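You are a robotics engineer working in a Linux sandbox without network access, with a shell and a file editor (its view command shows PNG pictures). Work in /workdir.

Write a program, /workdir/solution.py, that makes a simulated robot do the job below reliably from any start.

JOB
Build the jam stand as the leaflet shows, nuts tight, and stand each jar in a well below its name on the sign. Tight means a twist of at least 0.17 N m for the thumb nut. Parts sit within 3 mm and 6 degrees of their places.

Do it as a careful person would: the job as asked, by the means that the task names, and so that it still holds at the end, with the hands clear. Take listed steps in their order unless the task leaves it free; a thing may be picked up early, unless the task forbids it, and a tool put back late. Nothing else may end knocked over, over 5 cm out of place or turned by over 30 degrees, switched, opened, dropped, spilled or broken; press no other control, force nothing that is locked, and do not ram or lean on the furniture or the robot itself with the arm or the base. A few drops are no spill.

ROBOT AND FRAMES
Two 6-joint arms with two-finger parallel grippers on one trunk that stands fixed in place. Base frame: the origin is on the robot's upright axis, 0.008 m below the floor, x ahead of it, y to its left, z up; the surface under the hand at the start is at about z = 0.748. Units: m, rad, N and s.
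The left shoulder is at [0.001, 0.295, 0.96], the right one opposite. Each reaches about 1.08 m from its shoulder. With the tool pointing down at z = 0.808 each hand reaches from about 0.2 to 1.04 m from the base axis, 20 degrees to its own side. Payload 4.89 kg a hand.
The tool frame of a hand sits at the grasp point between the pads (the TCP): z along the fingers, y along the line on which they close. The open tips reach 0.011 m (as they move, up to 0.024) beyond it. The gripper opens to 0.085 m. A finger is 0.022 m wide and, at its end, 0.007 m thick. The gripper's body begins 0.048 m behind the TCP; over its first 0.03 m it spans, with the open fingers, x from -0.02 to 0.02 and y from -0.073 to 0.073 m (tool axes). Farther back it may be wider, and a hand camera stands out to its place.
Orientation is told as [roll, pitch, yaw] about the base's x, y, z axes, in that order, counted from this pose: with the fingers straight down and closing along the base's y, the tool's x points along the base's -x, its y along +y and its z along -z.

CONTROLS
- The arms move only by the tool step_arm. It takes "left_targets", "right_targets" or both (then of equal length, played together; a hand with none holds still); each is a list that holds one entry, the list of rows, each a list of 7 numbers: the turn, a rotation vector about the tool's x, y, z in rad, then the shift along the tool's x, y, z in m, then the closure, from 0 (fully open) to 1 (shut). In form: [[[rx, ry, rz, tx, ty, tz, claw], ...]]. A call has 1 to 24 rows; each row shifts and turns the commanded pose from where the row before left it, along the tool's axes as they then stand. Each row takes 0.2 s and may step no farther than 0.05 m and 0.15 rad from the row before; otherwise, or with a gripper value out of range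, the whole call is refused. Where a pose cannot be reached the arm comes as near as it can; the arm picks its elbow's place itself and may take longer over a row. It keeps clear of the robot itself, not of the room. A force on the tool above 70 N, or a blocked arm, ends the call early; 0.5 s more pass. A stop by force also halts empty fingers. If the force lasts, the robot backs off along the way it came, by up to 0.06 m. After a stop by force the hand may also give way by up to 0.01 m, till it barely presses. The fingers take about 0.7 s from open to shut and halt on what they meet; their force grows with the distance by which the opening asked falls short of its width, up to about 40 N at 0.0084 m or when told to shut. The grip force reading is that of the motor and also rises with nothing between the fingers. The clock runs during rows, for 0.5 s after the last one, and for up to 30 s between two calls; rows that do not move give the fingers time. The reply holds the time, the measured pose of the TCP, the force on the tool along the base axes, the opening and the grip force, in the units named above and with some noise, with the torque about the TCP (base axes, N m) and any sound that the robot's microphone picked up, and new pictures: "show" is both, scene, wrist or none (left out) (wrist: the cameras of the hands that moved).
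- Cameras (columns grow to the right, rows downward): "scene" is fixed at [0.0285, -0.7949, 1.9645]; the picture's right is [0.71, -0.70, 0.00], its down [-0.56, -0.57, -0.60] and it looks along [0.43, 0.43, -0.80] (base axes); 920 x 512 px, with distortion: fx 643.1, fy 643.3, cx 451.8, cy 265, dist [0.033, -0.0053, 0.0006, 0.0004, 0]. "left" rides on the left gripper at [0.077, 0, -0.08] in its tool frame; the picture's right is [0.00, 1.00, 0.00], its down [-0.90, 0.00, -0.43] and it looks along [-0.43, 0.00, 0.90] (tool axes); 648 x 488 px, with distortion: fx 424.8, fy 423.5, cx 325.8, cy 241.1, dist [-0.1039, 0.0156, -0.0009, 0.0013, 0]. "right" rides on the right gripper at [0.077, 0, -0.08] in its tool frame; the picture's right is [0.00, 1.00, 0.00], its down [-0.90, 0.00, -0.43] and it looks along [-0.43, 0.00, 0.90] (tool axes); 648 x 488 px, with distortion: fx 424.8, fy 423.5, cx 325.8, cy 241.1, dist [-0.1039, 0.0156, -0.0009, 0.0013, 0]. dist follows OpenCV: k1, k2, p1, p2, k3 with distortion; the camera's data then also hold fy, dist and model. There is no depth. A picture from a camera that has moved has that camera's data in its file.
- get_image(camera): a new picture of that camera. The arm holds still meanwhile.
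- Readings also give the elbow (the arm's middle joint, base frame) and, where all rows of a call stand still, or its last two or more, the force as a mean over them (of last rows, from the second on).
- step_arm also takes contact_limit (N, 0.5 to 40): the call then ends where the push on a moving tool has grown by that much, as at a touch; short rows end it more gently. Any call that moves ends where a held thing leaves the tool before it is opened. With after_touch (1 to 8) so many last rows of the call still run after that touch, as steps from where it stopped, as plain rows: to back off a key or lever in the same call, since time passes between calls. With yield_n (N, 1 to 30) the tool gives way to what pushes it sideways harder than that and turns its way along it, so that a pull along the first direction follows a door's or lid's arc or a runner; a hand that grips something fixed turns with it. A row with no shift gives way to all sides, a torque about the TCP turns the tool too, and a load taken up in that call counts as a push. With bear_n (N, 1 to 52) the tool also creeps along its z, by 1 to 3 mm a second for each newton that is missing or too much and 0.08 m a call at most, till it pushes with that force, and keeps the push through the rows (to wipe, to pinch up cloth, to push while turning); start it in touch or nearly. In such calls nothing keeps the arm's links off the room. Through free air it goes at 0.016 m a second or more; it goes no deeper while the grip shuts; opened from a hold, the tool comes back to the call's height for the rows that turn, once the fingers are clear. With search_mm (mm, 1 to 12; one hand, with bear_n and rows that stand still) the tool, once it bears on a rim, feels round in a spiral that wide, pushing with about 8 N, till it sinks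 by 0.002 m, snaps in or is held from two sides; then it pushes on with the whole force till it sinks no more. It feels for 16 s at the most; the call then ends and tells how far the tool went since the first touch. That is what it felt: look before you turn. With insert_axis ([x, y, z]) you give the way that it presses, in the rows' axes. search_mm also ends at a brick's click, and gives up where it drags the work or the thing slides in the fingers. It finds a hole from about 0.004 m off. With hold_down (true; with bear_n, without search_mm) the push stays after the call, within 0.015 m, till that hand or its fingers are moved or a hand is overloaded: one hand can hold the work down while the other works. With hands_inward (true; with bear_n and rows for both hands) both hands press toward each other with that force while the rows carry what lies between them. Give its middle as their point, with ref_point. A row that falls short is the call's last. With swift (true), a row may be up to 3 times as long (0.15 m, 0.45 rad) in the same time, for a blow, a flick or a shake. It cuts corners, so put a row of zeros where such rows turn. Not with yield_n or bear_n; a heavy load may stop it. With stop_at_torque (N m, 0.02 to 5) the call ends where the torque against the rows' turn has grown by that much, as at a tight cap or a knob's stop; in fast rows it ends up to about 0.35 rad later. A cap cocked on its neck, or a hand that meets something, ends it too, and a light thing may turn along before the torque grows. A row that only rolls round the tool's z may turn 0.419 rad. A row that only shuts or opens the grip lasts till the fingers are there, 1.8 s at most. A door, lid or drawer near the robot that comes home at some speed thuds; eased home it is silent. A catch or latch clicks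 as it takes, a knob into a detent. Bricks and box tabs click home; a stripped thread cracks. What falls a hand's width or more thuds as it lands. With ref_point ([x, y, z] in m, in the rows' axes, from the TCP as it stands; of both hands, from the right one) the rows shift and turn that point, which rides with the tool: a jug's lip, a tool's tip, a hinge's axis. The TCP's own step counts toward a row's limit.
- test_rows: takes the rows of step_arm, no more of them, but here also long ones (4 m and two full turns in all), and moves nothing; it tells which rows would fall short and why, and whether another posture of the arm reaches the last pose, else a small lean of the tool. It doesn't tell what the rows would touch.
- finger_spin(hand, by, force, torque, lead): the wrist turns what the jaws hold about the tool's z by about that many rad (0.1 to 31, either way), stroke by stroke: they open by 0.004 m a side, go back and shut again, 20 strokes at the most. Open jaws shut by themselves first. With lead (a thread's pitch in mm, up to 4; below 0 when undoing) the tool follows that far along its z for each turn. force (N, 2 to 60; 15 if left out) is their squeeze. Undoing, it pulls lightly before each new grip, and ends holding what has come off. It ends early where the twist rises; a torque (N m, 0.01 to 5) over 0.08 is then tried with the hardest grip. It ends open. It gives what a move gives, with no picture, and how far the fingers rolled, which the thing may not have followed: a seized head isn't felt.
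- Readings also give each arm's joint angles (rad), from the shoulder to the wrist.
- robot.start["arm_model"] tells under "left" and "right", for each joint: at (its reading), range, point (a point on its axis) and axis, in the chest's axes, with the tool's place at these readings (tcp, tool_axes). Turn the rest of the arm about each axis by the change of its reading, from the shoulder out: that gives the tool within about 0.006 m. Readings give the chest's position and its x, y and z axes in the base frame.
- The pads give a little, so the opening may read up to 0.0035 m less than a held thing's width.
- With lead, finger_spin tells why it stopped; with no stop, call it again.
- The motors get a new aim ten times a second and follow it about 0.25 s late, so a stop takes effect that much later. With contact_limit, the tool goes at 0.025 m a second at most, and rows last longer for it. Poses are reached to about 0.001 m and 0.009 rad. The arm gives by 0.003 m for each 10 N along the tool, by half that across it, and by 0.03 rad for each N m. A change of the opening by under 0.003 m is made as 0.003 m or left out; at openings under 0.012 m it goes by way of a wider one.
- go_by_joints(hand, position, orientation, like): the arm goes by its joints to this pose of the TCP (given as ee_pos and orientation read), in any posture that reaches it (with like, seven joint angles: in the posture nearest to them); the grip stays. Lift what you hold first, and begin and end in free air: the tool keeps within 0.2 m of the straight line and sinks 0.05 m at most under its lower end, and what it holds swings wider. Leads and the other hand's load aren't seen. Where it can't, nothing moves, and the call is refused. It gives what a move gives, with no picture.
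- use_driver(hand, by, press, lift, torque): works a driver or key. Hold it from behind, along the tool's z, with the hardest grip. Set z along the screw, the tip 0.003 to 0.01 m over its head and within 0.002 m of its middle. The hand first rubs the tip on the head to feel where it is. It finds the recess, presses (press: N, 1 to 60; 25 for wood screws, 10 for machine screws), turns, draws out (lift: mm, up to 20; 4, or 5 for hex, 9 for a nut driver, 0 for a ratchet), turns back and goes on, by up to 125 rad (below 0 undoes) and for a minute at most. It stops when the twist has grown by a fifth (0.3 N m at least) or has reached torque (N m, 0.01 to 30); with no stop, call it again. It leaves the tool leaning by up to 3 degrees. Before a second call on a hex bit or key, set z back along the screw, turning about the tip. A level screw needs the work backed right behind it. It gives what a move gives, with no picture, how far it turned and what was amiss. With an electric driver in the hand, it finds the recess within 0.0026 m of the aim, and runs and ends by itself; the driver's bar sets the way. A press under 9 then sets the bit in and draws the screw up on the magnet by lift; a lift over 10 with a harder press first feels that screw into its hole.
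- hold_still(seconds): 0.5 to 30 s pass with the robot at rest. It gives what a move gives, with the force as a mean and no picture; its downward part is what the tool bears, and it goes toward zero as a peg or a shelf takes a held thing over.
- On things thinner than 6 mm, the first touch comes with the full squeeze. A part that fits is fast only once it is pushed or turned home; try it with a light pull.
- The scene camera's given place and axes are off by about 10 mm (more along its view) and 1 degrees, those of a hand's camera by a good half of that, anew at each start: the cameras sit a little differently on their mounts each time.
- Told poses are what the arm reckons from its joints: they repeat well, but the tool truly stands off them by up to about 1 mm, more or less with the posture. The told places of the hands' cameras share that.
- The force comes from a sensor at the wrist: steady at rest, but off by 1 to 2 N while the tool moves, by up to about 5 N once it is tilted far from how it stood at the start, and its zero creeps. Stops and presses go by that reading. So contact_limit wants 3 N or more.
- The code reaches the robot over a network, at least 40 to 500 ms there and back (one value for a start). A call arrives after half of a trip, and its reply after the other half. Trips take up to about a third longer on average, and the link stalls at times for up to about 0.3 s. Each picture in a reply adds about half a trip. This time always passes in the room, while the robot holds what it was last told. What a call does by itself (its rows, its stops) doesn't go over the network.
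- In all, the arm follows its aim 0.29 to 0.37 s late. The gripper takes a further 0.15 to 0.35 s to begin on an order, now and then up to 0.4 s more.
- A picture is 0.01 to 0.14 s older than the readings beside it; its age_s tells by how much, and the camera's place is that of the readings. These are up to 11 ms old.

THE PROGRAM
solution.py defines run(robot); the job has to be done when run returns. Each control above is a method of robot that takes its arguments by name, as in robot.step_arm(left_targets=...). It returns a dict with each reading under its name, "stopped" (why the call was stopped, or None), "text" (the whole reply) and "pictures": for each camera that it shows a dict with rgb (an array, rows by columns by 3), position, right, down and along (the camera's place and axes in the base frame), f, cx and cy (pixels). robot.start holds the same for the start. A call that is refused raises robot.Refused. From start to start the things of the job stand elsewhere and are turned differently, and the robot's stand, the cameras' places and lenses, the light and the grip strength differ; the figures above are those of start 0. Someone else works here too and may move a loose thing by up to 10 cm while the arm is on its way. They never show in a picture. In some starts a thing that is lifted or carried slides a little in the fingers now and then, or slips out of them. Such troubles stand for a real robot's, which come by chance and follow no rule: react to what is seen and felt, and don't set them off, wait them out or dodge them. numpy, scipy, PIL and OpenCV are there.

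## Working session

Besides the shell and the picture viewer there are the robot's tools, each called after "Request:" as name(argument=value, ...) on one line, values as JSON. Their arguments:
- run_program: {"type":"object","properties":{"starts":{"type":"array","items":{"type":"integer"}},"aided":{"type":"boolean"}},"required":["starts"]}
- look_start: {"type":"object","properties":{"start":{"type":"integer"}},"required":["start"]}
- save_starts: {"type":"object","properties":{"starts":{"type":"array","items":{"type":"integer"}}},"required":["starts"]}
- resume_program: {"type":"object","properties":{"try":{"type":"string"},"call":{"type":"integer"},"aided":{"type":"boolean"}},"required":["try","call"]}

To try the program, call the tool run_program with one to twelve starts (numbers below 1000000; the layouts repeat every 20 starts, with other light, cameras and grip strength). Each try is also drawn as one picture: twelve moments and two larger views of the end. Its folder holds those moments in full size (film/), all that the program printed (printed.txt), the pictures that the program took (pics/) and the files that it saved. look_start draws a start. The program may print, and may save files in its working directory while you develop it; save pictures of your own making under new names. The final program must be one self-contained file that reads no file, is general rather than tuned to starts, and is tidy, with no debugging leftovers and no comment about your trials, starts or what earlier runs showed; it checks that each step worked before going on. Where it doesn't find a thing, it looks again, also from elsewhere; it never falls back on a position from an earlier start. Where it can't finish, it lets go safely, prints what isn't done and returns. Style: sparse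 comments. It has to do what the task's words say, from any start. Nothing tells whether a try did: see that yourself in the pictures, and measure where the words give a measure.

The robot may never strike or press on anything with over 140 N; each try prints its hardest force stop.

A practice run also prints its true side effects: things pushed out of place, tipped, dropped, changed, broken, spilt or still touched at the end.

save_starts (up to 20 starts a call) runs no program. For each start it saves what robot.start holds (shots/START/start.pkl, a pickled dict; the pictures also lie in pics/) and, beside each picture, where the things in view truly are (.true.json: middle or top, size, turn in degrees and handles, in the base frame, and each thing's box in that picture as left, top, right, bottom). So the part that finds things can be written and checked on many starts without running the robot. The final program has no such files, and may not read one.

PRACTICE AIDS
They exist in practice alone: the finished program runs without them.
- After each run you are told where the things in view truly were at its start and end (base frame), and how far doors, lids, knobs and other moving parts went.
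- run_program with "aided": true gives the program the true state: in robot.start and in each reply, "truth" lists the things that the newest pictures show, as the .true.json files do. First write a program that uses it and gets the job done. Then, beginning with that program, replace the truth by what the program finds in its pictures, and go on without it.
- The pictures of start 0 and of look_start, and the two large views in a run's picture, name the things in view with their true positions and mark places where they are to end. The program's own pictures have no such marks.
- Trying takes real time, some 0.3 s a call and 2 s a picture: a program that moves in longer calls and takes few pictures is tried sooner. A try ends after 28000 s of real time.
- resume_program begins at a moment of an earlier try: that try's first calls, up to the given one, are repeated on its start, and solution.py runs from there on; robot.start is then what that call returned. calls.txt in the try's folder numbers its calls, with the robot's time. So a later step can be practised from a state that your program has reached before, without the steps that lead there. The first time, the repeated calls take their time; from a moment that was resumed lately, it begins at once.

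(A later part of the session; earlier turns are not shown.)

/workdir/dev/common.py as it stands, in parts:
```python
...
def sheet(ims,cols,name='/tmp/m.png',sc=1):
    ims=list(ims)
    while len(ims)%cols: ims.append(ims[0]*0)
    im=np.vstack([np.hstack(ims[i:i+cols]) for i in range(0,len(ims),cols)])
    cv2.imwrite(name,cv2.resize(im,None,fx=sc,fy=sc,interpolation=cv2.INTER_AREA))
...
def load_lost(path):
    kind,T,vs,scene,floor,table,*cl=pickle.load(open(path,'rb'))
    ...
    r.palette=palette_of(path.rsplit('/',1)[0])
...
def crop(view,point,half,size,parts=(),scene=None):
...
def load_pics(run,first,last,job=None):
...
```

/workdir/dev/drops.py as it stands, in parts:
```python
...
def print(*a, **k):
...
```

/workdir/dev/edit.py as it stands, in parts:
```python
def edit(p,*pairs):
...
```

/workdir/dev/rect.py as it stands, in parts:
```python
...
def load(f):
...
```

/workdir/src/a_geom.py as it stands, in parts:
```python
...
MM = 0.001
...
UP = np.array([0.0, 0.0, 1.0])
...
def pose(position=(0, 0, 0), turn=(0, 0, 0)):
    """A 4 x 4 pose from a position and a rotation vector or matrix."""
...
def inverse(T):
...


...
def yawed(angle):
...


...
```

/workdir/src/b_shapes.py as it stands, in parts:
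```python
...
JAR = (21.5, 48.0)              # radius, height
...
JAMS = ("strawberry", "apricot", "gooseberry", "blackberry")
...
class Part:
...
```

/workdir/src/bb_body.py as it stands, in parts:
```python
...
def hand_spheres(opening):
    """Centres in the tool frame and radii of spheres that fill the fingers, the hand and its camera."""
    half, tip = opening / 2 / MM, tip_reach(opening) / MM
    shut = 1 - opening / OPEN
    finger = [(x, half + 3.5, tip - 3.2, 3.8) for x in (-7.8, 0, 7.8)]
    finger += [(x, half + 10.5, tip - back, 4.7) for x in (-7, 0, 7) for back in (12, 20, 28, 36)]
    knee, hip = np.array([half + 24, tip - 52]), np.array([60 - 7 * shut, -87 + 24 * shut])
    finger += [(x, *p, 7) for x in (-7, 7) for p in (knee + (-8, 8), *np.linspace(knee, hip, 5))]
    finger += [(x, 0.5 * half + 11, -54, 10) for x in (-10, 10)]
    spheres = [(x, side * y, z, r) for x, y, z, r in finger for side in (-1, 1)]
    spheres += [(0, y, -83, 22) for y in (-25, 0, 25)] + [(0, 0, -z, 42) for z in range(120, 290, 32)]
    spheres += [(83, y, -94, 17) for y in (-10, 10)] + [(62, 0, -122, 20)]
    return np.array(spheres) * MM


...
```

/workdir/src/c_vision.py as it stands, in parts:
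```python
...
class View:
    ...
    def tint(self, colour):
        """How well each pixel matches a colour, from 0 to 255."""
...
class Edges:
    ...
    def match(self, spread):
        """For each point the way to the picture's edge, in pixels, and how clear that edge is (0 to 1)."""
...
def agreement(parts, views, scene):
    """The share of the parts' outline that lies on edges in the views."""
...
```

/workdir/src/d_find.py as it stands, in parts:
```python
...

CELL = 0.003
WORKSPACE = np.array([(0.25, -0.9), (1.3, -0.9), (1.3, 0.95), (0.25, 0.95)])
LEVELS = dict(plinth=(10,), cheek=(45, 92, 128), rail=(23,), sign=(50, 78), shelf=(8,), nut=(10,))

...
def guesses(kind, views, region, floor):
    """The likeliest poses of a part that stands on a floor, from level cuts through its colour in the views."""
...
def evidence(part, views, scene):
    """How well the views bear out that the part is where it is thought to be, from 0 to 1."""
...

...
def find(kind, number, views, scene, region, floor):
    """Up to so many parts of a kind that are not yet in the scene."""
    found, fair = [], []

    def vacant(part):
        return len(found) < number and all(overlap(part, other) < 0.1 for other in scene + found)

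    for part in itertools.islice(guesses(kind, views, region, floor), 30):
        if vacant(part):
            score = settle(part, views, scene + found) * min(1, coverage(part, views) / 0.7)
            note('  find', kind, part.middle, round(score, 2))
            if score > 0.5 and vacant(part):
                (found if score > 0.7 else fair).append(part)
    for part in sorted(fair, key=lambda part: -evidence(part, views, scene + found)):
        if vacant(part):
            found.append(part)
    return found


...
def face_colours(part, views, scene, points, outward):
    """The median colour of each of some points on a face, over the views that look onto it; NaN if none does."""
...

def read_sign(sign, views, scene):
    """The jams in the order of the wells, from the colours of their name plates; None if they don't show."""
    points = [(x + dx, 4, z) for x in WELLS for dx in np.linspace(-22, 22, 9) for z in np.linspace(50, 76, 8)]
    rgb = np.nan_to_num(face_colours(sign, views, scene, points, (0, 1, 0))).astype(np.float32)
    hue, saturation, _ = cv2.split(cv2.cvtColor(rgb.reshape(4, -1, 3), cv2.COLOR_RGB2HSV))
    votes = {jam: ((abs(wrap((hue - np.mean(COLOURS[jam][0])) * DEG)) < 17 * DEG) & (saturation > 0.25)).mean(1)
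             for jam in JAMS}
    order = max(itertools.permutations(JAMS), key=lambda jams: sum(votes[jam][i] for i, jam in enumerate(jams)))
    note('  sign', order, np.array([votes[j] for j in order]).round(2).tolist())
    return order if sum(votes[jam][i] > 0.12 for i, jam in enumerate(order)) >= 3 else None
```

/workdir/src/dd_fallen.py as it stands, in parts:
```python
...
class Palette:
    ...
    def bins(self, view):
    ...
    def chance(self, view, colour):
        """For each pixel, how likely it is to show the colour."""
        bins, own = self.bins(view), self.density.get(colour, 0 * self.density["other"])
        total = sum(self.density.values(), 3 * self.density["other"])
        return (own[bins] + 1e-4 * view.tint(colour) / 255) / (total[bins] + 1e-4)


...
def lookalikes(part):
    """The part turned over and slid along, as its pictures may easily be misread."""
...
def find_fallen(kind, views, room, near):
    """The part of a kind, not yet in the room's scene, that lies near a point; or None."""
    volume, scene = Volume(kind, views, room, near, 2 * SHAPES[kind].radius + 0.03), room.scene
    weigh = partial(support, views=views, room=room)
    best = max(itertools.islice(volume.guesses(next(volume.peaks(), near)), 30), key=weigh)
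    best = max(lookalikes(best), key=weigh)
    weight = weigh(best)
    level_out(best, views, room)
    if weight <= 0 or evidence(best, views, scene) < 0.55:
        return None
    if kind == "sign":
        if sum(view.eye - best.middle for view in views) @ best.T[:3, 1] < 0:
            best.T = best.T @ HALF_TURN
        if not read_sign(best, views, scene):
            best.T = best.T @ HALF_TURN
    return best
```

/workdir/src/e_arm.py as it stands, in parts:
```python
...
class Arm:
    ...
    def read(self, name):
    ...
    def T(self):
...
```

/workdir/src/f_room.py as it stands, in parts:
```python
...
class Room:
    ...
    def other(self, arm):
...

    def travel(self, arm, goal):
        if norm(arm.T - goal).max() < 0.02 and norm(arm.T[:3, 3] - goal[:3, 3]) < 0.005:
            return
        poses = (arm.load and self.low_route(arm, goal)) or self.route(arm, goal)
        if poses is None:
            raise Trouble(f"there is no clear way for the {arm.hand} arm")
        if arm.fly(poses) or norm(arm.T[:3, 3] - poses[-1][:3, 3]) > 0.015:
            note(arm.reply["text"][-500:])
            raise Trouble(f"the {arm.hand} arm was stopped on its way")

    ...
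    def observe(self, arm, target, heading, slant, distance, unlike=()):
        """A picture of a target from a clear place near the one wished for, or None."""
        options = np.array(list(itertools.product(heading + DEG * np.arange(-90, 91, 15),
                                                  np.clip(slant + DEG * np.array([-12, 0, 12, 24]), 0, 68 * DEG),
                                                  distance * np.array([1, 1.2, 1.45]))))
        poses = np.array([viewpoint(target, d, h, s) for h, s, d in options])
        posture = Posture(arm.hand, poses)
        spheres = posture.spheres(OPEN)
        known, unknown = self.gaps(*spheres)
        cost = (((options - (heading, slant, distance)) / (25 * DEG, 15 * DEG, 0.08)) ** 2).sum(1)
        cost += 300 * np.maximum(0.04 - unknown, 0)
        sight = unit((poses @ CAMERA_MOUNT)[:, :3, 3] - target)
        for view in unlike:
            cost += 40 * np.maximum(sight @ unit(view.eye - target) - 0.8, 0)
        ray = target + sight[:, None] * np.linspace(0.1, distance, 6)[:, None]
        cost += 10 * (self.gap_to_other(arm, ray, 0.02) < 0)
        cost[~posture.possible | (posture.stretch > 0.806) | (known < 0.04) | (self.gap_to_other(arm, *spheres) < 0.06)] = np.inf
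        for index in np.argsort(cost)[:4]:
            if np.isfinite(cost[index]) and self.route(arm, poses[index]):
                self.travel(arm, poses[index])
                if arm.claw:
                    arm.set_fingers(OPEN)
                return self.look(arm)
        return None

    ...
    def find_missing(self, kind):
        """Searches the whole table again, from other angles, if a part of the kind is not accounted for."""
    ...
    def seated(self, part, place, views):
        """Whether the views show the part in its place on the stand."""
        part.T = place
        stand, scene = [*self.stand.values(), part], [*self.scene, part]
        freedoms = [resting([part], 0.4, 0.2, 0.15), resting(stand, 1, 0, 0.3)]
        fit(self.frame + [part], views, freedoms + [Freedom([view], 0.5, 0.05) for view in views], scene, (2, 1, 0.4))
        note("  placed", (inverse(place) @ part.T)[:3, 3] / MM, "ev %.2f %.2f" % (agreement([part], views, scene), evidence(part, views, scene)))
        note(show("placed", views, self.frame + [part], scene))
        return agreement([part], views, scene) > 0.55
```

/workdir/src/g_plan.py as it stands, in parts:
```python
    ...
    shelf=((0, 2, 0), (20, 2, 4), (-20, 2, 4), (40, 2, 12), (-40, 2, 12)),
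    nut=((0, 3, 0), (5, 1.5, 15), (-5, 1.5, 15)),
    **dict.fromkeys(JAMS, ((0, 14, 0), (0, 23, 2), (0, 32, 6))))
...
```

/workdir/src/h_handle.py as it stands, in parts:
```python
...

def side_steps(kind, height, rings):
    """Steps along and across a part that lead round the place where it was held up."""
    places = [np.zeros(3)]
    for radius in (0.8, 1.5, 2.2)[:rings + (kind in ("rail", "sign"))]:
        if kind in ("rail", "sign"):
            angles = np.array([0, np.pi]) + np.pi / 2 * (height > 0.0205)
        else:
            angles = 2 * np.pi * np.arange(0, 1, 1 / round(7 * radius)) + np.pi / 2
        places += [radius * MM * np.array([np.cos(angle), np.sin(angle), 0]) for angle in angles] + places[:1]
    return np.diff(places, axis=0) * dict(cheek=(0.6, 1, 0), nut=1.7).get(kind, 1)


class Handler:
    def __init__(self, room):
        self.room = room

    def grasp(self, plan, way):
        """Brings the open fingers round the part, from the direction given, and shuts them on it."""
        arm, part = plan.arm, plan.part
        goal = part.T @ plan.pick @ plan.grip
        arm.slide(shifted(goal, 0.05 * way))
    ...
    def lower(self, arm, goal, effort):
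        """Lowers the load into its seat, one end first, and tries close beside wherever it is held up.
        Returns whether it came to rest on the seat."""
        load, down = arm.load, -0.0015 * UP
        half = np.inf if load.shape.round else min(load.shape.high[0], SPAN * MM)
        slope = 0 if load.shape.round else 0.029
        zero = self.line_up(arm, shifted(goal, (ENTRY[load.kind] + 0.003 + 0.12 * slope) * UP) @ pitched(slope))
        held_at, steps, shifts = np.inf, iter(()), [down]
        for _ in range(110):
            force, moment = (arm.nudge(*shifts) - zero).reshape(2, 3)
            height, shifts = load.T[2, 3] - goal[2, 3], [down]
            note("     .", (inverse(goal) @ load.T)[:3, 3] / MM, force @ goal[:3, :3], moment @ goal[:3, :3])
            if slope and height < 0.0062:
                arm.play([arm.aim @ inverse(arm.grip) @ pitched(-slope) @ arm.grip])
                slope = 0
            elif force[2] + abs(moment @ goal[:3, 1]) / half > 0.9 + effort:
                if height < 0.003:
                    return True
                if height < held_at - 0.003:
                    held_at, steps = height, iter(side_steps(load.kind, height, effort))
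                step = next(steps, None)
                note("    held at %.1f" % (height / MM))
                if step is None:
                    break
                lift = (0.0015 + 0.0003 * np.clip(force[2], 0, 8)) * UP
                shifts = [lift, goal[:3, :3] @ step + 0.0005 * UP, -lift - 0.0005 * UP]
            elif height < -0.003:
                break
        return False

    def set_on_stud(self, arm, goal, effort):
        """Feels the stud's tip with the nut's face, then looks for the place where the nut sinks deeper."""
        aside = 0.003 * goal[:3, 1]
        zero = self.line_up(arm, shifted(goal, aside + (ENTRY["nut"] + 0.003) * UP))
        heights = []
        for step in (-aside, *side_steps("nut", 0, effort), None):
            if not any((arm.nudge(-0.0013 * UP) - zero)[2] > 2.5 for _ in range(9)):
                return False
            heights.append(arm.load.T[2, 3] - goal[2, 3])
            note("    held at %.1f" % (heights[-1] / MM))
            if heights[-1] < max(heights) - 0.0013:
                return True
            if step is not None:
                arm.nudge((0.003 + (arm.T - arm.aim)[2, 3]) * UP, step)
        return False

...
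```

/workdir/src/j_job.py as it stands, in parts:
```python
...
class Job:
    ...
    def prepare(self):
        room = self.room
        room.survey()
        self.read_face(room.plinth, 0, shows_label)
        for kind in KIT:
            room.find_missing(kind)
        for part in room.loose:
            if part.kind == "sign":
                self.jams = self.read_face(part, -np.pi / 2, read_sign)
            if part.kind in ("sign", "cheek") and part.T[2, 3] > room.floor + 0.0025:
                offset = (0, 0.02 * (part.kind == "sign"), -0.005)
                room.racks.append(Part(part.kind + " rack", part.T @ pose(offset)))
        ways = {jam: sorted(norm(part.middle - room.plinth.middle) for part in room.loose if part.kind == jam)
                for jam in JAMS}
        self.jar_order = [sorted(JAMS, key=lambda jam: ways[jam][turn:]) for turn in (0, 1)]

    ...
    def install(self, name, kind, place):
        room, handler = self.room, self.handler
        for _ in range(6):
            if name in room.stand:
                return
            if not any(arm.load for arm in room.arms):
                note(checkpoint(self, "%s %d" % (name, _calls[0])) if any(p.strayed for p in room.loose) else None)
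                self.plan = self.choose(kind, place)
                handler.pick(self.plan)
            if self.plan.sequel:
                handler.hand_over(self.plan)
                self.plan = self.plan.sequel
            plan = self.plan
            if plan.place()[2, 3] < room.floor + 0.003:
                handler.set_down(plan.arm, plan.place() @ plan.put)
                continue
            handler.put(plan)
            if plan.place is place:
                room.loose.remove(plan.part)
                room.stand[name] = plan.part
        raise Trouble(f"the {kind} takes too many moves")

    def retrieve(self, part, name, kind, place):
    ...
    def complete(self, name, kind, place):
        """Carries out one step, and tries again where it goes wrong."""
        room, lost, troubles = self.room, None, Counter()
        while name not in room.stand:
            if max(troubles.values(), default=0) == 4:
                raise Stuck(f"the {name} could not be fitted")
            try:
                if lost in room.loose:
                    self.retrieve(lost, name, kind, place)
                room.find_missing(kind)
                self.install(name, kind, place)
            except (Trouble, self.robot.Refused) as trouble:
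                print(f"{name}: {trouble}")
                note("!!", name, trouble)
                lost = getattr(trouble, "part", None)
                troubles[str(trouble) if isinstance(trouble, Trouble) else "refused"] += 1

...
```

View /tmp/m.png

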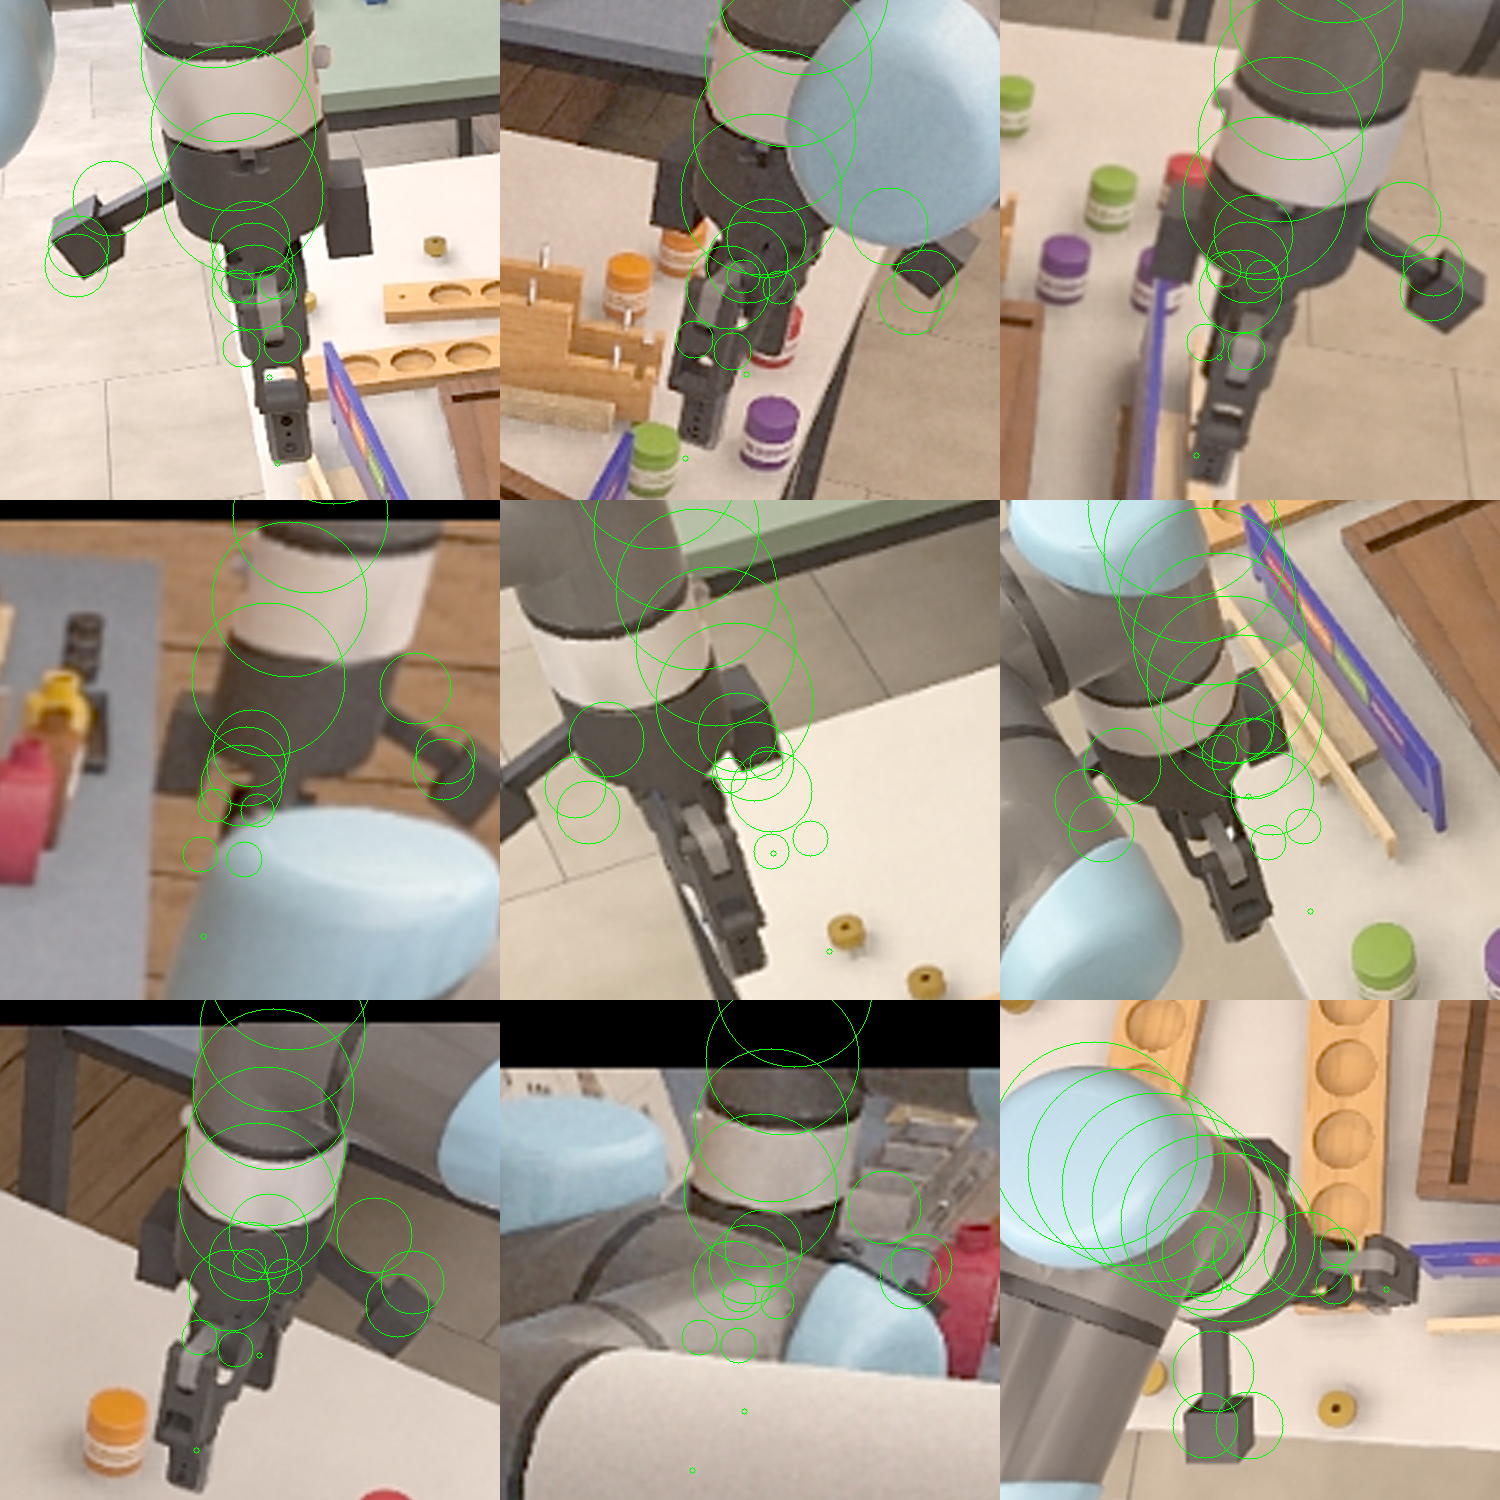

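```bash
cd /workdir && grep -B3 -A2 "other arm" runs/021_start59/log.txt | cut -c1-400 | head -14; grep -h "placed" runs/019_*/log.txt runs/02[01]_*/log.txt | awk '{print $(NF-1), $NF}' | sort -n | head -14;  grep -h "placed" runs/019_*/log.txt runs/02[01]_*/log.txt | awk '{print $NF, $(NF-1)}' | sort -n | head -14
```

```text
0.22 0.00
0.26 0.14
0.30 0.29
0.31 0.00
0.33 0.22
0.33 0.22
0.38 0.00
0.41 0.41
0.46 0.00
0.48 0.19
0.51 0.16
0.52 0.31
0.54 0.54
0.57 0.26
0.00 0.22
0.00 0.31
0.00 0.38
0.00 0.46
0.14 0.26
0.16 0.51
0.19 0.48
0.22 0.33
0.22 0.33
0.26 0.57
0.29 0.30
0.31 0.52
0.41 0.41
0.54 0.54
```

```bash
cd /workdir && grep -H -A1 "placed" runs/019_*/log.txt runs/02[01]_*/log.txt | grep -v "^--$" | paste - - | awk '{for(i=1;i<=NF;i++) if($i=="ev") print $(i+2), $(i+1), $0}' | sort -n | sed -n 10,26p | sed 's/runs.//g; s/.log.txt//g' | cut -c1-200; grep -B6 "stopped on its way" runs/021_start59/log.txt | cut -c1-300 | head -24; grep "other arm" runs/021_start59/trace.txt | cut -c1-600 | head -3
```

```text
0.26 0.57 021_start57-!! lower gooseberry jar the gooseberry is not in its place	021_start57:  placed [0.66 0.26 0.01] ev 0.57 0.26
0.29 0.30 020_start40--- upper shelf call 366 cpu 96	020_start40:  placed [-0.24  0.27 -0.02] ev 0.30 0.29
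0.31 0.52 021_start57--- lower gooseberry jar call 876 cpu 171	021_start57:  placed [1.67 1.02 0.06] ev 0.52 0.31
0.41 0.41 021_start41:  placed [ 0.25 -0.01  0.01] ev 0.41 0.41	021_start41-!! upper strawberry jar the strawberry is not in its place
0.54 0.54 021_start52:  placed [-0.24  0.23 -0.09] ev 0.54 0.54	021_start52-!! lower strawberry jar the strawberry is not in its place
0.58 0.97 019_start3--- upper right nut call 404 cpu 46	019_start3:  placed [-0.26  0.51  0.06] ev 0.97 0.58
0.59 0.96 019_start1:  placed [-0.32  0.35  0.12] ev 0.96 0.59	019_start1--- upper shelf call 371 cpu 86
0.63 0.96 019_start6:  placed [ 0.19 -0.01  0.09] ev 0.96 0.63	019_start6--- sign call 456 cpu 50
0.67 0.67 021_start59:  placed [ 0.12  0.06 -0.01] ev 0.67 0.67	021_start59--- lower strawberry jar call 985 cpu 185
0.67 1.00 019_start14:  placed [-0.36  0.4   0.04] ev 1.00 0.67	019_start14--- upper shelf call 316 cpu 40
0.68 0.99 019_start14:  placed [-0.15  0.44  0.1 ] ev 0.99 0.68	019_start14--- sign call 462 cpu 47
0.72 0.93 019_start4:  placed [-0.2  -0.06  0.07] ev 0.93 0.72	019_start4--- sign call 497 cpu 50
0.75 0.75 021_start41:  placed [-0.05 -0.41 -0.1 ] ev 0.75 0.75	021_start41--- lower blackberry jar call 967 cpu 166
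0.76 0.98 019_start4:  placed [-0.25  0.3  -0.16] ev 0.98 0.76	019_start4--- upper gooseberry jar call 611 cpu 57
0.79 0.97 019_start4:  placed [-0.34  0.16  0.07] ev 0.97 0.79	019_start4--- upper right nut call 454 cpu 48
0.81 0.93 019_start6:  placed [0.15 0.11 0.04] ev 0.93 0.81	019_start6--- lower right nut call 268 cpu 40
0.81 0.94 019_start5--- lower right nut call 270 cpu 53	019_start5:  placed [0.38 0.18 0.04] ev 0.94 0.81
right_grip_force: 35.4
right_joint angles: [0.572, 0.77, 0.0, 1.391, 2.096, 1.511, -0.04]
right_elbow: [0.3048, -0.2539, 1.2649]
right joints allow a turn about the tool's z of: [2.967, -2.967]
chest position: [0.0, -0.0002, 0.9601]
chest axes: [[1.0, 0.0, 0.0], [0.0, 1.0, 0.0], [0.0, 0.0, 1.0]]
!! upper blackberry jar the right arm was stopped on its way
--
right_grip_force: 35.4
right_joint angles: [0.066, 0.319, 0.0, 2.314, 2.766, 1.606, 0.225]
right_elbow: [0.1931, -0.4039, 1.3639]
right joints allow a turn about the tool's z of: [2.793, -3.142]
chest position: [0.0, -0.0002, 0.9601]
chest axes: [[1.0, 0.0, 0.0], [0.0, 1.0, 0.0], [0.0, 0.0, 1.0]]
!! upper strawberry jar the right arm was stopped on its way
--
right_grip_force: 35.6
right_joint angles: [-0.063, 0.319, 0.0, 2.391, 2.916, 1.733, 0.648]
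right_elbow: [0.1929, -0.4208, 1.364]
right joints allow a turn about the tool's z of: [2.269, -3.665]
chest position: [0.0, -0.0002, 0.9601]
chest axes: [[1.0, 0.0, 0.0], [0.0, 1.0, 0.0], [0.0, 0.0, 1.0]]
!! lower gooseberry jar the right arm was stopped on its way
--
1146 step_arm left 2784.1 {'left_targets': 9} [0.4815, -0.021, 1.1679] [-0.005, -0.639, -0.454] [-0.3, -0.1, 0.9] [0.03, 0.0, 0.07] 0.0852 left hand out of reach, approached as far as the arm can: row 2 (row 2: the arm would meet the other arm; short by 0.019 m and 0.0 rad)
1152 step_arm left 2803.6 {'left_targets': 9} [0.4822, -0.0216, 1.1712] [0.002, -0.642, -0.455] [-0.1, 0.6, 1.0] [-0.02, 0.04, 0.0] 0.0852 left hand out of reach, approached as far as the arm can: row 2 (row 2: the arm would meet the other arm; short by 0.022 m and 0.0 rad)
1158 step_arm left 2823.2 {'left_targets': 9} [0.4822, -0.0217, 1.1697] [-0.004, -0.641, -0.454] [-0.2, -0.2, 1.1] [0.06, 0.02, 0.07] 0.0852 left hand out of reach, approached as far as the arm can: row 2 (row 2: the arm would meet the other arm; short by 0.021 m and 0.0 rad)
```

```bash
cd /workdir && grep -B12 -A6 "ev 0.41 0.41" runs/021_start41/log.txt | grep -v "^     \." | cut -c1-200;  grep -B14 -A6 "ev 0.54 0.54" runs/021_start52/log.txt | grep -v "^     \." | cut -c1-200; ls runs/021_start41/v0[89]*placed* runs/021_start52/v09*placed*
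```

```text
pick strawberry left evidence 0.88 [-1.31  0.86 -0.2 ]
  closed 0.0427 [-2.3  -1.5   0.6   0.08 -0.16 -0.2 ] 40.6
  stand [ 0.23 -0.54] 0.7653
  gauge 3 slid [ 3.79  0.24 -0.72] [-0.13 -3.09  0.02] ev [0.65 0.68 0.68 0.78 0.45 0.48 0.56] 0.91
  placed [ 0.25 -0.01  0.01] ev 0.41 0.41
!! upper strawberry jar the strawberry is not in its place
  placed [-0.05 -0.41 -0.1 ] ev 0.75 0.75
-- lower blackberry jar call 967 cpu 166
== blackberry right cost 1.3 tilt -8 [-1.53  0.   37.28]  t 2328.2
pick blackberry right evidence 1.00 [-4.89  1.56 -0.23]
  closed 0.0427 [-0.4   0.   -0.2   0.   -0.11 -0.02] 40.8
-- lower strawberry jar 915 call 915 cpu 123
== strawberry right cost 3.9 tilt -32 [-5.81  0.   38.46]  t 2407.2
pick strawberry right evidence 0.76 [-0.27 -3.01  0.12]
  closed 0.0429 [-0.4   1.5   3.6  -0.48 -0.18 -0.03] 24.5
  stand [-0.02  0.21] 0.919
  gauge 3 slid [-0.96  0.64 -0.67] [0.12 0.59 0.02] ev [0.56 0.6  0.63 0.55 0.27 0.54 0.55] 0.81
  placed [-0.24  0.23 -0.09] ev 0.54 0.54
!! lower strawberry jar the strawberry is not in its place
  placed [-0.05  0.48 -0.08] ev 0.94 0.94
-- lower apricot jar call 959 cpu 126
== apricot right cost 2.4 tilt -8 [-1.53  0.   46.28]  t 2602.1
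pick apricot right evidence 0.95 [ 0.87  0.78 -0.18]
  closed 0.0429 [ 0.3   0.   -0.3   0.06  0.04  0.02] 24.3
runs/021_start41/v0835_placed.jpg
runs/021_start41/v0859_placed.jpg
runs/021_start41/v0956_placed.jpg
runs/021_start41/v0967_placed.jpg
runs/021_start52/v0948_placed.jpg
runs/021_start52/v0959_placed.jpg
runs/021_start52/v0982_placed.jpg
```

```bash
cd /workdir && python -c "
import cv2,numpy as np
cv2.imwrite('/tmp/m.png',np.vstack([cv2.imread('runs/021_start41/v0956_placed.jpg'),cv2.imread('runs/021_start52/v0948_placed.jpg')]))"
```

```text
(no output)
```

View /tmp/m.png

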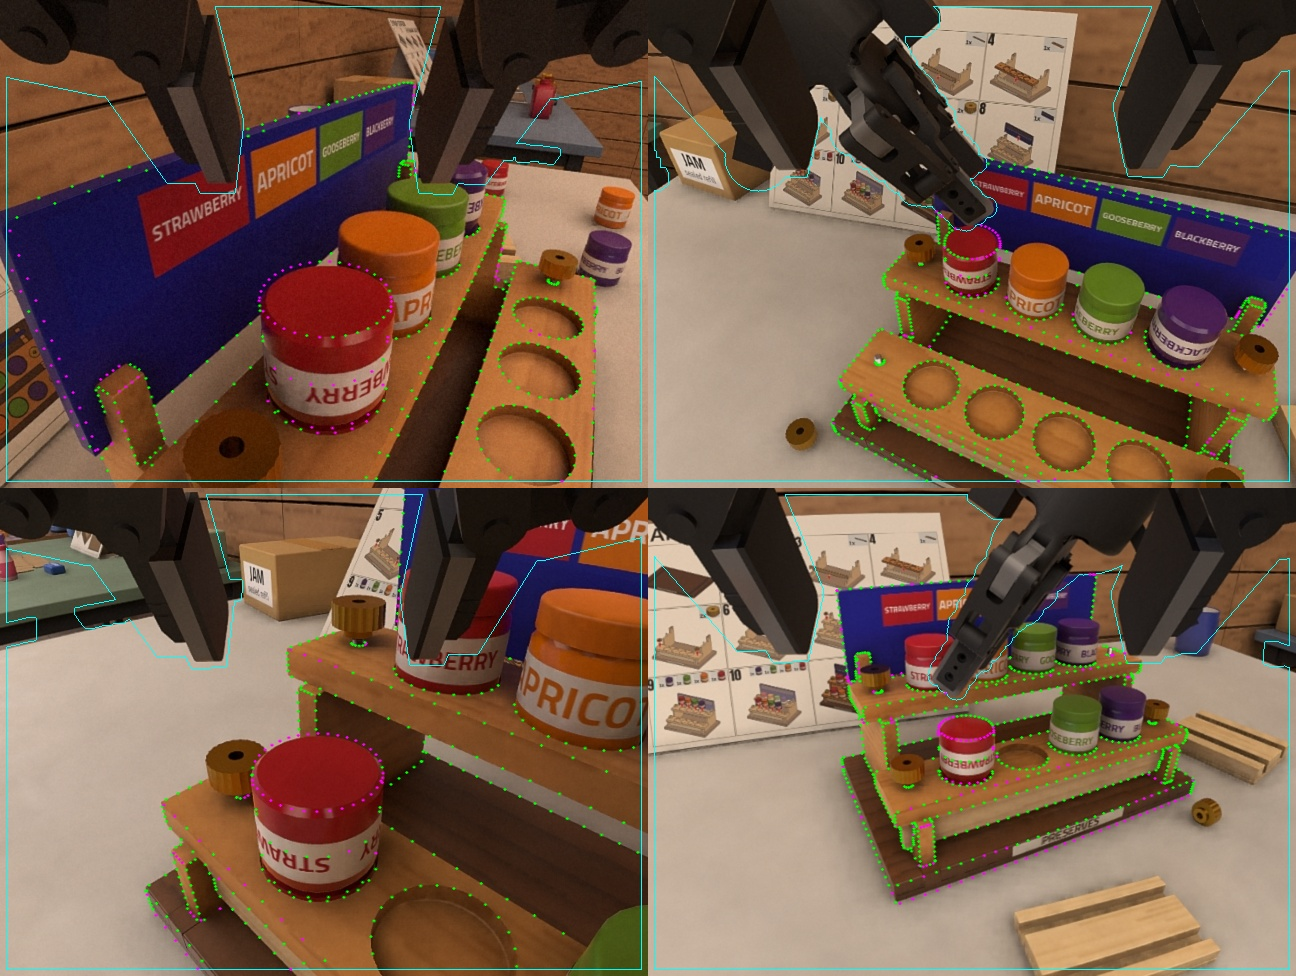

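```bash
cd /workdir && python - <<'E'
from dev.edit import edit
edit('src/bb_body.py',
('''    return np.array(spheres) * MM
''','''    spheres += [(-45, y, z, 17) for y in (-6, 6) for z in (-104, -125)]
    return np.array(spheres) * MM
'''),
('the hand and its camera."""','the hand, its camera and bracket."""'))
edit('src/d_find.py',
('def read_sign(','''def upside_down(part, views, scene):
    """Whether the part is a jar that shows paler on its shoulder than where its label should be."""
    sides = [yawed(angle)[:3, 0] for angle in np.arange(16) * np.pi / 8 if part.kind in JAMS]
    pale = [face_colours(part, views, scene, JAR[0] * out + np.outer((14.5, 33.5), UP), out).min(1) for out in sides]
    return np.nansum(np.diff(pale)) > 0


def read_sign('''),
('''    for part in itertools.islice(guesses(kind, views, region, floor), 30):
''','''    beside_sign = [Part(kind, other.T @ pose((0, y, 0))) for other in scene for y in (-RACK_PITCH, RACK_PITCH)
                   if (kind, other.kind) == ("rail", "sign")]
    for part in itertools.islice(itertools.chain(beside_sign, guesses(kind, views, region, floor)), 30):
'''),
('''CELL = 0.003
''','''CELL = 0.003
RACK_PITCH = 0.04
'''))
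edit('src/dd_fallen.py',
('''    best = max(lookalikes(best), key=weigh)
''','''    best = max((part for part in lookalikes(best) if not upside_down(part, views, scene)), key=weigh, default=best)
'''),
('''        bins, own = self.bins(view), self.density.get(colour, 0 * self.density["other"])
        total = sum(self.density.values(), 3 * self.density["other"])
        return (own[bins] + 1e-4 * view.tint(colour) / 255) / (total[bins] + 1e-4)
''','''        bins, tint = self.bins(view), view.tint(colour) / 255
        if colour not in self.density:
            return tint
        total = sum(self.density.values(), 3 * self.density["other"])
        return (self.density[colour][bins] + 1e-4 * tint) / (total[bins] + 1e-4)
'''))
edit('src/f_room.py',
('def travel(self, arm, goal):','def travel(self, arm, goal, tolerance=0.015):'),
('poses[-1][:3, 3]) > 0.015:','poses[-1][:3, 3]) > tolerance:'),
('self.travel(arm, poses[index])','self.travel(arm, poses[index], tolerance=0.08)'),
('''        return agreement([part], views, scene) > 0.55''','''        score = (agreement([part], views, scene) + evidence(part, views, scene)) / 2
        return score > 0.53 and not upside_down(part, views, scene)'''))
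edit('src/g_plan.py',('nut=((0, 3, 0), (5, 1.5, 15), (-5, 1.5, 15)),','nut=((0, 3, 0), (5, 1.5, 15), (-5, 1.5, 15), (0, 10, 20)),'))
edit('src/h_handle.py',
(('def side_steps','class Handler'),'''def side_steps(kind, rings):
    """Steps along and across a part that lead round the place where it was held up."""
    places, notched = [np.zeros(3)], kind in ("rail", "sign")
    for radius in (0.8, 1.5, 2.2, 3.0)[:rings + 2 * notched]:
        angles = 2 * np.pi * np.arange(0, 1, 1 / (4 if notched else round(7 * radius))) + np.pi / 2
        places += [radius * MM * np.array([np.cos(angle), np.sin(angle), 0]) for angle in angles] + places[:1]
    return np.diff(places, axis=0) * dict(cheek=(0.6, 1, 0), nut=1.7).get(kind, 1)


'''),
('side_steps(load.kind, height, effort)','side_steps(load.kind, effort)'),
('side_steps("nut", 0, effort)','side_steps("nut", effort)'))
edit('src/j_job.py',
('''        for _ in range(6):
            if name in room.stand:
                return
''','''        for _ in range(6):
'''),
('''                room.stand[name] = plan.part
''','''                room.stand[name] = plan.part
                return
'''),
('''                room.find_missing(kind)
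                self.install(name, kind, place)
''','''                if name not in room.stand:
                    room.find_missing(kind)
                    self.install(name, kind, place)
'''),
('default=0) == 4:','default=0) == 5:'),
('''(0, 0.02 * (part.kind == "sign"), -0.005)''','''(0, RACK_PITCH / 2 * (part.kind == "sign"), -0.005)'''))
E
cat > /tmp/j6.py <<'E'
exec(open('/workdir/dev/common.py').read())
import re,os
ims=[]
for run in sys.argv[2:]:
  for l in open(run+'/log.txt'):
    m=re.match(r'  found (\d+) (\w+) .*\] \[(.*)\]',l)
    if m and m[2] in JAMS and abs(float(m[3].split()[2]))<0.99:
        part,views,r=load_lost(f'{run}/close_{m[1]}.pkl')
        p=find_fallen(part.kind,views,r,part.T[:3,3])
        print(run[-2:],m[1],part.kind,p and (p.T[2,2].round(2),'%.2f'%evidence(p,views,r.scene),np.array([evidence(p,[v],r.scene) for v in views]),upside_down(p,views,r.scene)))
        ims.append(crop(views[0],p.middle if p else part.T[:3,3],0.042,250,[p] if p else [],r.scene))
sheet(ims,6,sys.argv[1])
E
python /tmp/j6.py /tmp/m.png runs/021_start{41,47,52,53} > /tmp/o1 2>&1 & python /tmp/j6.py /tmp/m2.png runs/021_start{57,58,59} > /tmp/o2 2>&1; wait; cat /tmp/o1 /tmp/o2 | sed 's/np.float64//; s/array//; s/np.//'; python -c "
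import cv2,numpy as np
cv2.imwrite('/tmp/m.png',np.vstack([cv2.imread('/tmp/m.png'),cv2.imread('/tmp/m2.png')]))"
```

```text
41 654 blackberry ((0.0), '0.90', ([0.81, 0.88, 0.94, 0.96]), False_)
41 745 gooseberry ((0.94), '0.97', ([0.97, 0.93, 0.98, 1.  ]), False_)
41 867 strawberry ((-0.27), '0.91', ([0.8 , 0.92, 0.97, 0.95]), False_)
41 925 strawberry ((-0.0), '0.93', ([0.81, 0.98, 0.98, 0.94]), False_)
47 1047 blackberry ((-0.0), '0.82', ([0.74, 0.81, 0.79, 0.92]), False_)
47 1109 strawberry ((0.45), '0.88', ([0.76, 0.94, 0.9 , 0.93]), False_)
47 1138 strawberry ((-0.0), '0.83', ([0.6 , 0.93, 0.82, 0.97]), False_)
47 1211 gooseberry ((-0.0), '0.79', ([0.53, 0.83, 0.88, 0.94]), False_)
52 902 strawberry ((0.28), '0.93', ([0.94, 1.  , 0.9 , 0.88]), False_)
53 620 gooseberry ((-0.31), '0.89', ([0.96, 0.98, 0.92, 0.71]), False_)
53 694 strawberry ((0.22), '0.97', ([0.98, 1.  , 0.94, 0.96]), False_)
53 880 gooseberry ((0.4), '0.87', ([0.81, 0.9 , 0.92, 0.85]), False_)
57 774 apricot ((-0.0), '0.88', ([0.89, 1.  , 0.8 , 0.7 ]), False_)
57 802 apricot ((0.0), '0.86', ([0.81, 1.  , 0.8 , 0.67]), False_)
57 824 apricot ((0.0), '0.87', ([0.85, 1.  , 0.83, 0.64]), False_)
57 845 apricot ((-0.0), '0.88', ([0.85, 0.98, 0.93, 0.59]), False_)
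58 726 apricot ((0.0), '0.79', ([0.87, 0.58, 0.96, 0.69]), False_)
58 750 apricot ((0.0), '0.80', ([0.87, 0.65, 0.83, 0.85]), False_)
58 773 apricot ((0.0), '0.75', ([0.78, 0.49, 0.89, 0.69]), False_)
58 796 apricot ((0.0), '0.88', ([0.85, 0.88, 0.66, 0.85]), False_)
58 819 apricot ((-0.0), '0.86', ([0.8 , 0.88, 0.92, 0.84]), False_)
58 853 gooseberry ((0.0), '0.88', ([0.73, 0.97, 0.9 , 0.94]), False_)
58 1079 gooseberry ((-0.0), '0.81', ([0.57, 0.9 , 0.88, 0.91]), False_)
59 680 blackberry ((0.0), '0.94', ([0.98, 0.94, 0.94, 0.9 ]), False_)
59 712 blackberry ((-0.0), '0.87', ([0.85, 0.96, 0.96, 0.72]), False_)
59 740 blackberry ((-0.0), '0.88', ([0.76, 0.83, 1.  , 0.93]), False_)
59 779 gooseberry ((-0.0), '0.81', ([0.77, 0.71, 0.94, 0.81]), False_)
59 808 gooseberry ((0.0), '0.84', ([0.65, 0.85, 0.9 , 0.96]), False_)
59 876 strawberry ((-0.0), '0.90', ([0.76, 1.  , 0.98, 0.88]), False_)
59 898 strawberry ((0.0), '0.90', ([0.81, 0.98, 0.9 , 0.9 ]), False_)
59 1014 strawberry ((0.28), '0.91', ([0.92, 0.93, 0.88, 0.93]), False_)
59 1042 strawberry ((0.0), '0.83', ([0.54, 0.85, 0.96, 0.98]), False_)
```

View /tmp/m.png

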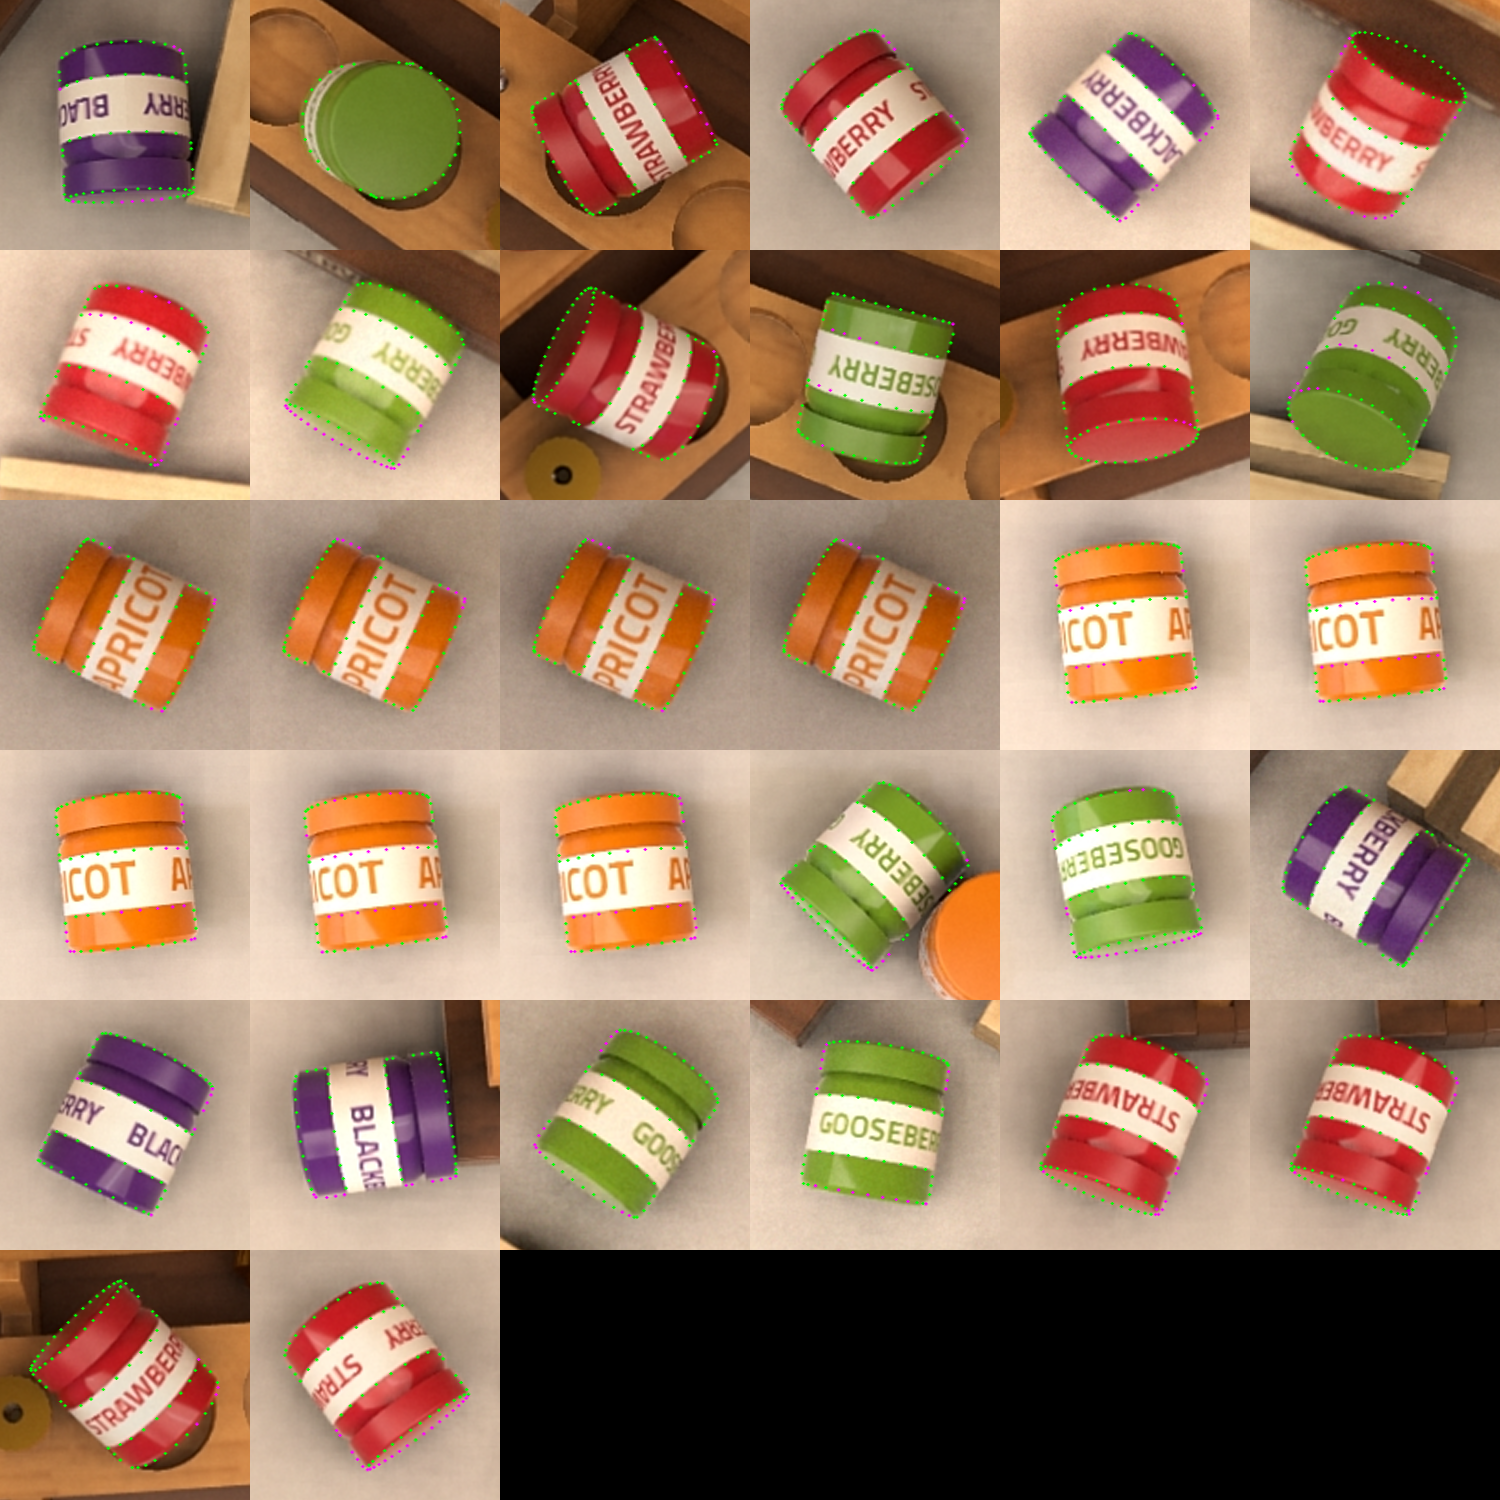

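```bash
cd /workdir && cat > /tmp/j7.py <<'E'
exec(open('/workdir/dev/common.py').read())
note=print
for run in sys.argv[1:]:
    job,views=load_pics(run,1,60); views=views[:20]; r=job.room
    scene=[p for p in r.parts if p.kind!='rail']; sign=[p for p in scene if p.kind=='sign'][0]
    f=find('rail',1,views,scene,r.table,r.floor+0.003)
    print(run,[(inverse(sign.T)@p.T)[:3,3]/MM for p in f+[p for p in r.parts if p.kind=='rail']])
E
python /tmp/j7.py runs/021_start{60,47,41} runs/019_start{1,3} | cut -c1-150; cat dev/t13.py; ls dev
```

```text
  find rail [ 0.55 -0.07  0.76] 0.03
  find rail [ 0.47 -0.07  0.76] 0.76
runs/021_start60 [array([ 0.1 , 39.94, -0.29])]
  find rail [ 0.59 -0.07  0.76] 0.08
  find rail [ 0.52 -0.07  0.76] 0.92
runs/021_start47 [array([-0.11, 39.56,  0.44]), array([-0.16, 40.22, -0.76])]
  find rail [ 0.67 -0.16  0.75] 0.06
  find rail [ 0.6  -0.14  0.76] 0.87
runs/021_start41 [array([ 0.12, 39.91,  0.04]), array([-0.13, 40.  , -0.45])]
  find rail [ 0.66 -0.16  0.77] 0.02
  find rail [ 0.6  -0.14  0.77] 0.88
runs/019_start1 [array([-0.19, 39.52,  1.16]), array([-0.13, 40.  , -0.37])]
  find rail [0.62 0.01 0.75] 0.0
  find rail [ 0.54 -0.    0.75] 0.87
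runs/019_start3 [array([-0.32, 40.15, -1.13]), array([-0.08, 40.  , -0.13])]
# recoverability of parts dropped along their carry path
exec(open('/workdir/dev/common.py').read())
import os; MR=os.environ.get("MR")
rng=np.random.default_rng(int(sys.argv[1])); names=sys.argv[2].split(','); N=int(sys.argv[3])
def rests(kind):
    s=SHAPES[kind]
    if s.round: return dict(side=pitched(np.pi/2),inv=rolled(np.pi),up=np.eye(4))
    if kind=='shelf': return dict(up=np.eye(4),inv=rolled(np.pi),side=rolled(np.pi/2))
    if kind=='rail': return dict(a=rolled(np.pi/2),b=rolled(-np.pi/2),up=np.eye(4),inv=rolled(np.pi))
    return dict(a=rolled(np.pi/2),b=rolled(-np.pi/2),up=np.eye(4))
for run in sys.argv[4:]:
  for name in names:
    out=[]
    job=load_state(run+'/state_%s.pkl'%name); r=job.room
    _,kind,place=[s for s in job.steps() if s[0]==name.replace('_',' ')][0]
    for a in r.arms: put_arm(a,a.home)
    plan=job.choose(kind,place); p=plan.part; A,B=p.T,place()
    for rn,R in rests(kind).items():
        for i in range(N):
            for _ in range(300):
                u=rng.random(); xy=A[:3,3]*(1-u)+B[:3,3]*u+rng.normal(0,0.04,3)
                T=yawed(rng.uniform(-np.pi,np.pi))@R@pose(-p.shape.middle); T=shifted(T,[xy[0],xy[1],r.floor-apply(T,p.shape.rims[:,:3])[:,2].min()])
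                if r.plinth.distance(np.r_[xy[:2],r.floor+0.01])<0: T=shifted(T,0.0201*UP)
                pts=apply(T,p.shape.rims[:,:3])
                if gaps_to([o for o in r.scene if o is not p],pts,0).min()>0 and depth_in(r.table,pts).mean()>0.03 and r.clutter.query(pts)[0].min()>0.01: break
            p.T=T; p.strayed=True; t=time.time()
            try:
                q=job.planner.toward(p,place)
                if q.cost==np.inf and MR: q=job.planner.make_room(p,place)
                if q.cost==np.inf: pickle.dump((run,name,r.loose.index(p),T),open('/tmp/none_%s_%s%d.pkl'%(kind,rn,i),'wb')); raise Trouble()
                s='%s%s%s %.0f'%('H'*bool(q.sequel),'R'*((q.sequel or q).place is not place),'M'*(q.part is not p),q.cost)
            except Trouble as e: s='NONE(%.2f,%.2f,%.0f)'%(*p.middle[:2],yaw_of(T)/DEG)
            out.append('%s:%s/%.0fs'%(rn,s,time.time()-t))
    print(run[-6:],name,' '.join(out),flush=True)
bot1.py
collect.py
common.py
dl.py
drops.py
edit.py
hooks.py
ins.py
lg.sh
lib0.py
mont.py
rect.py
t1.py
t10.py
t11.py
t12.py
t13.py
t2.py
t3.py
t4.py
t5.py
t6.py
t7.py
t8.py
t9.py
```

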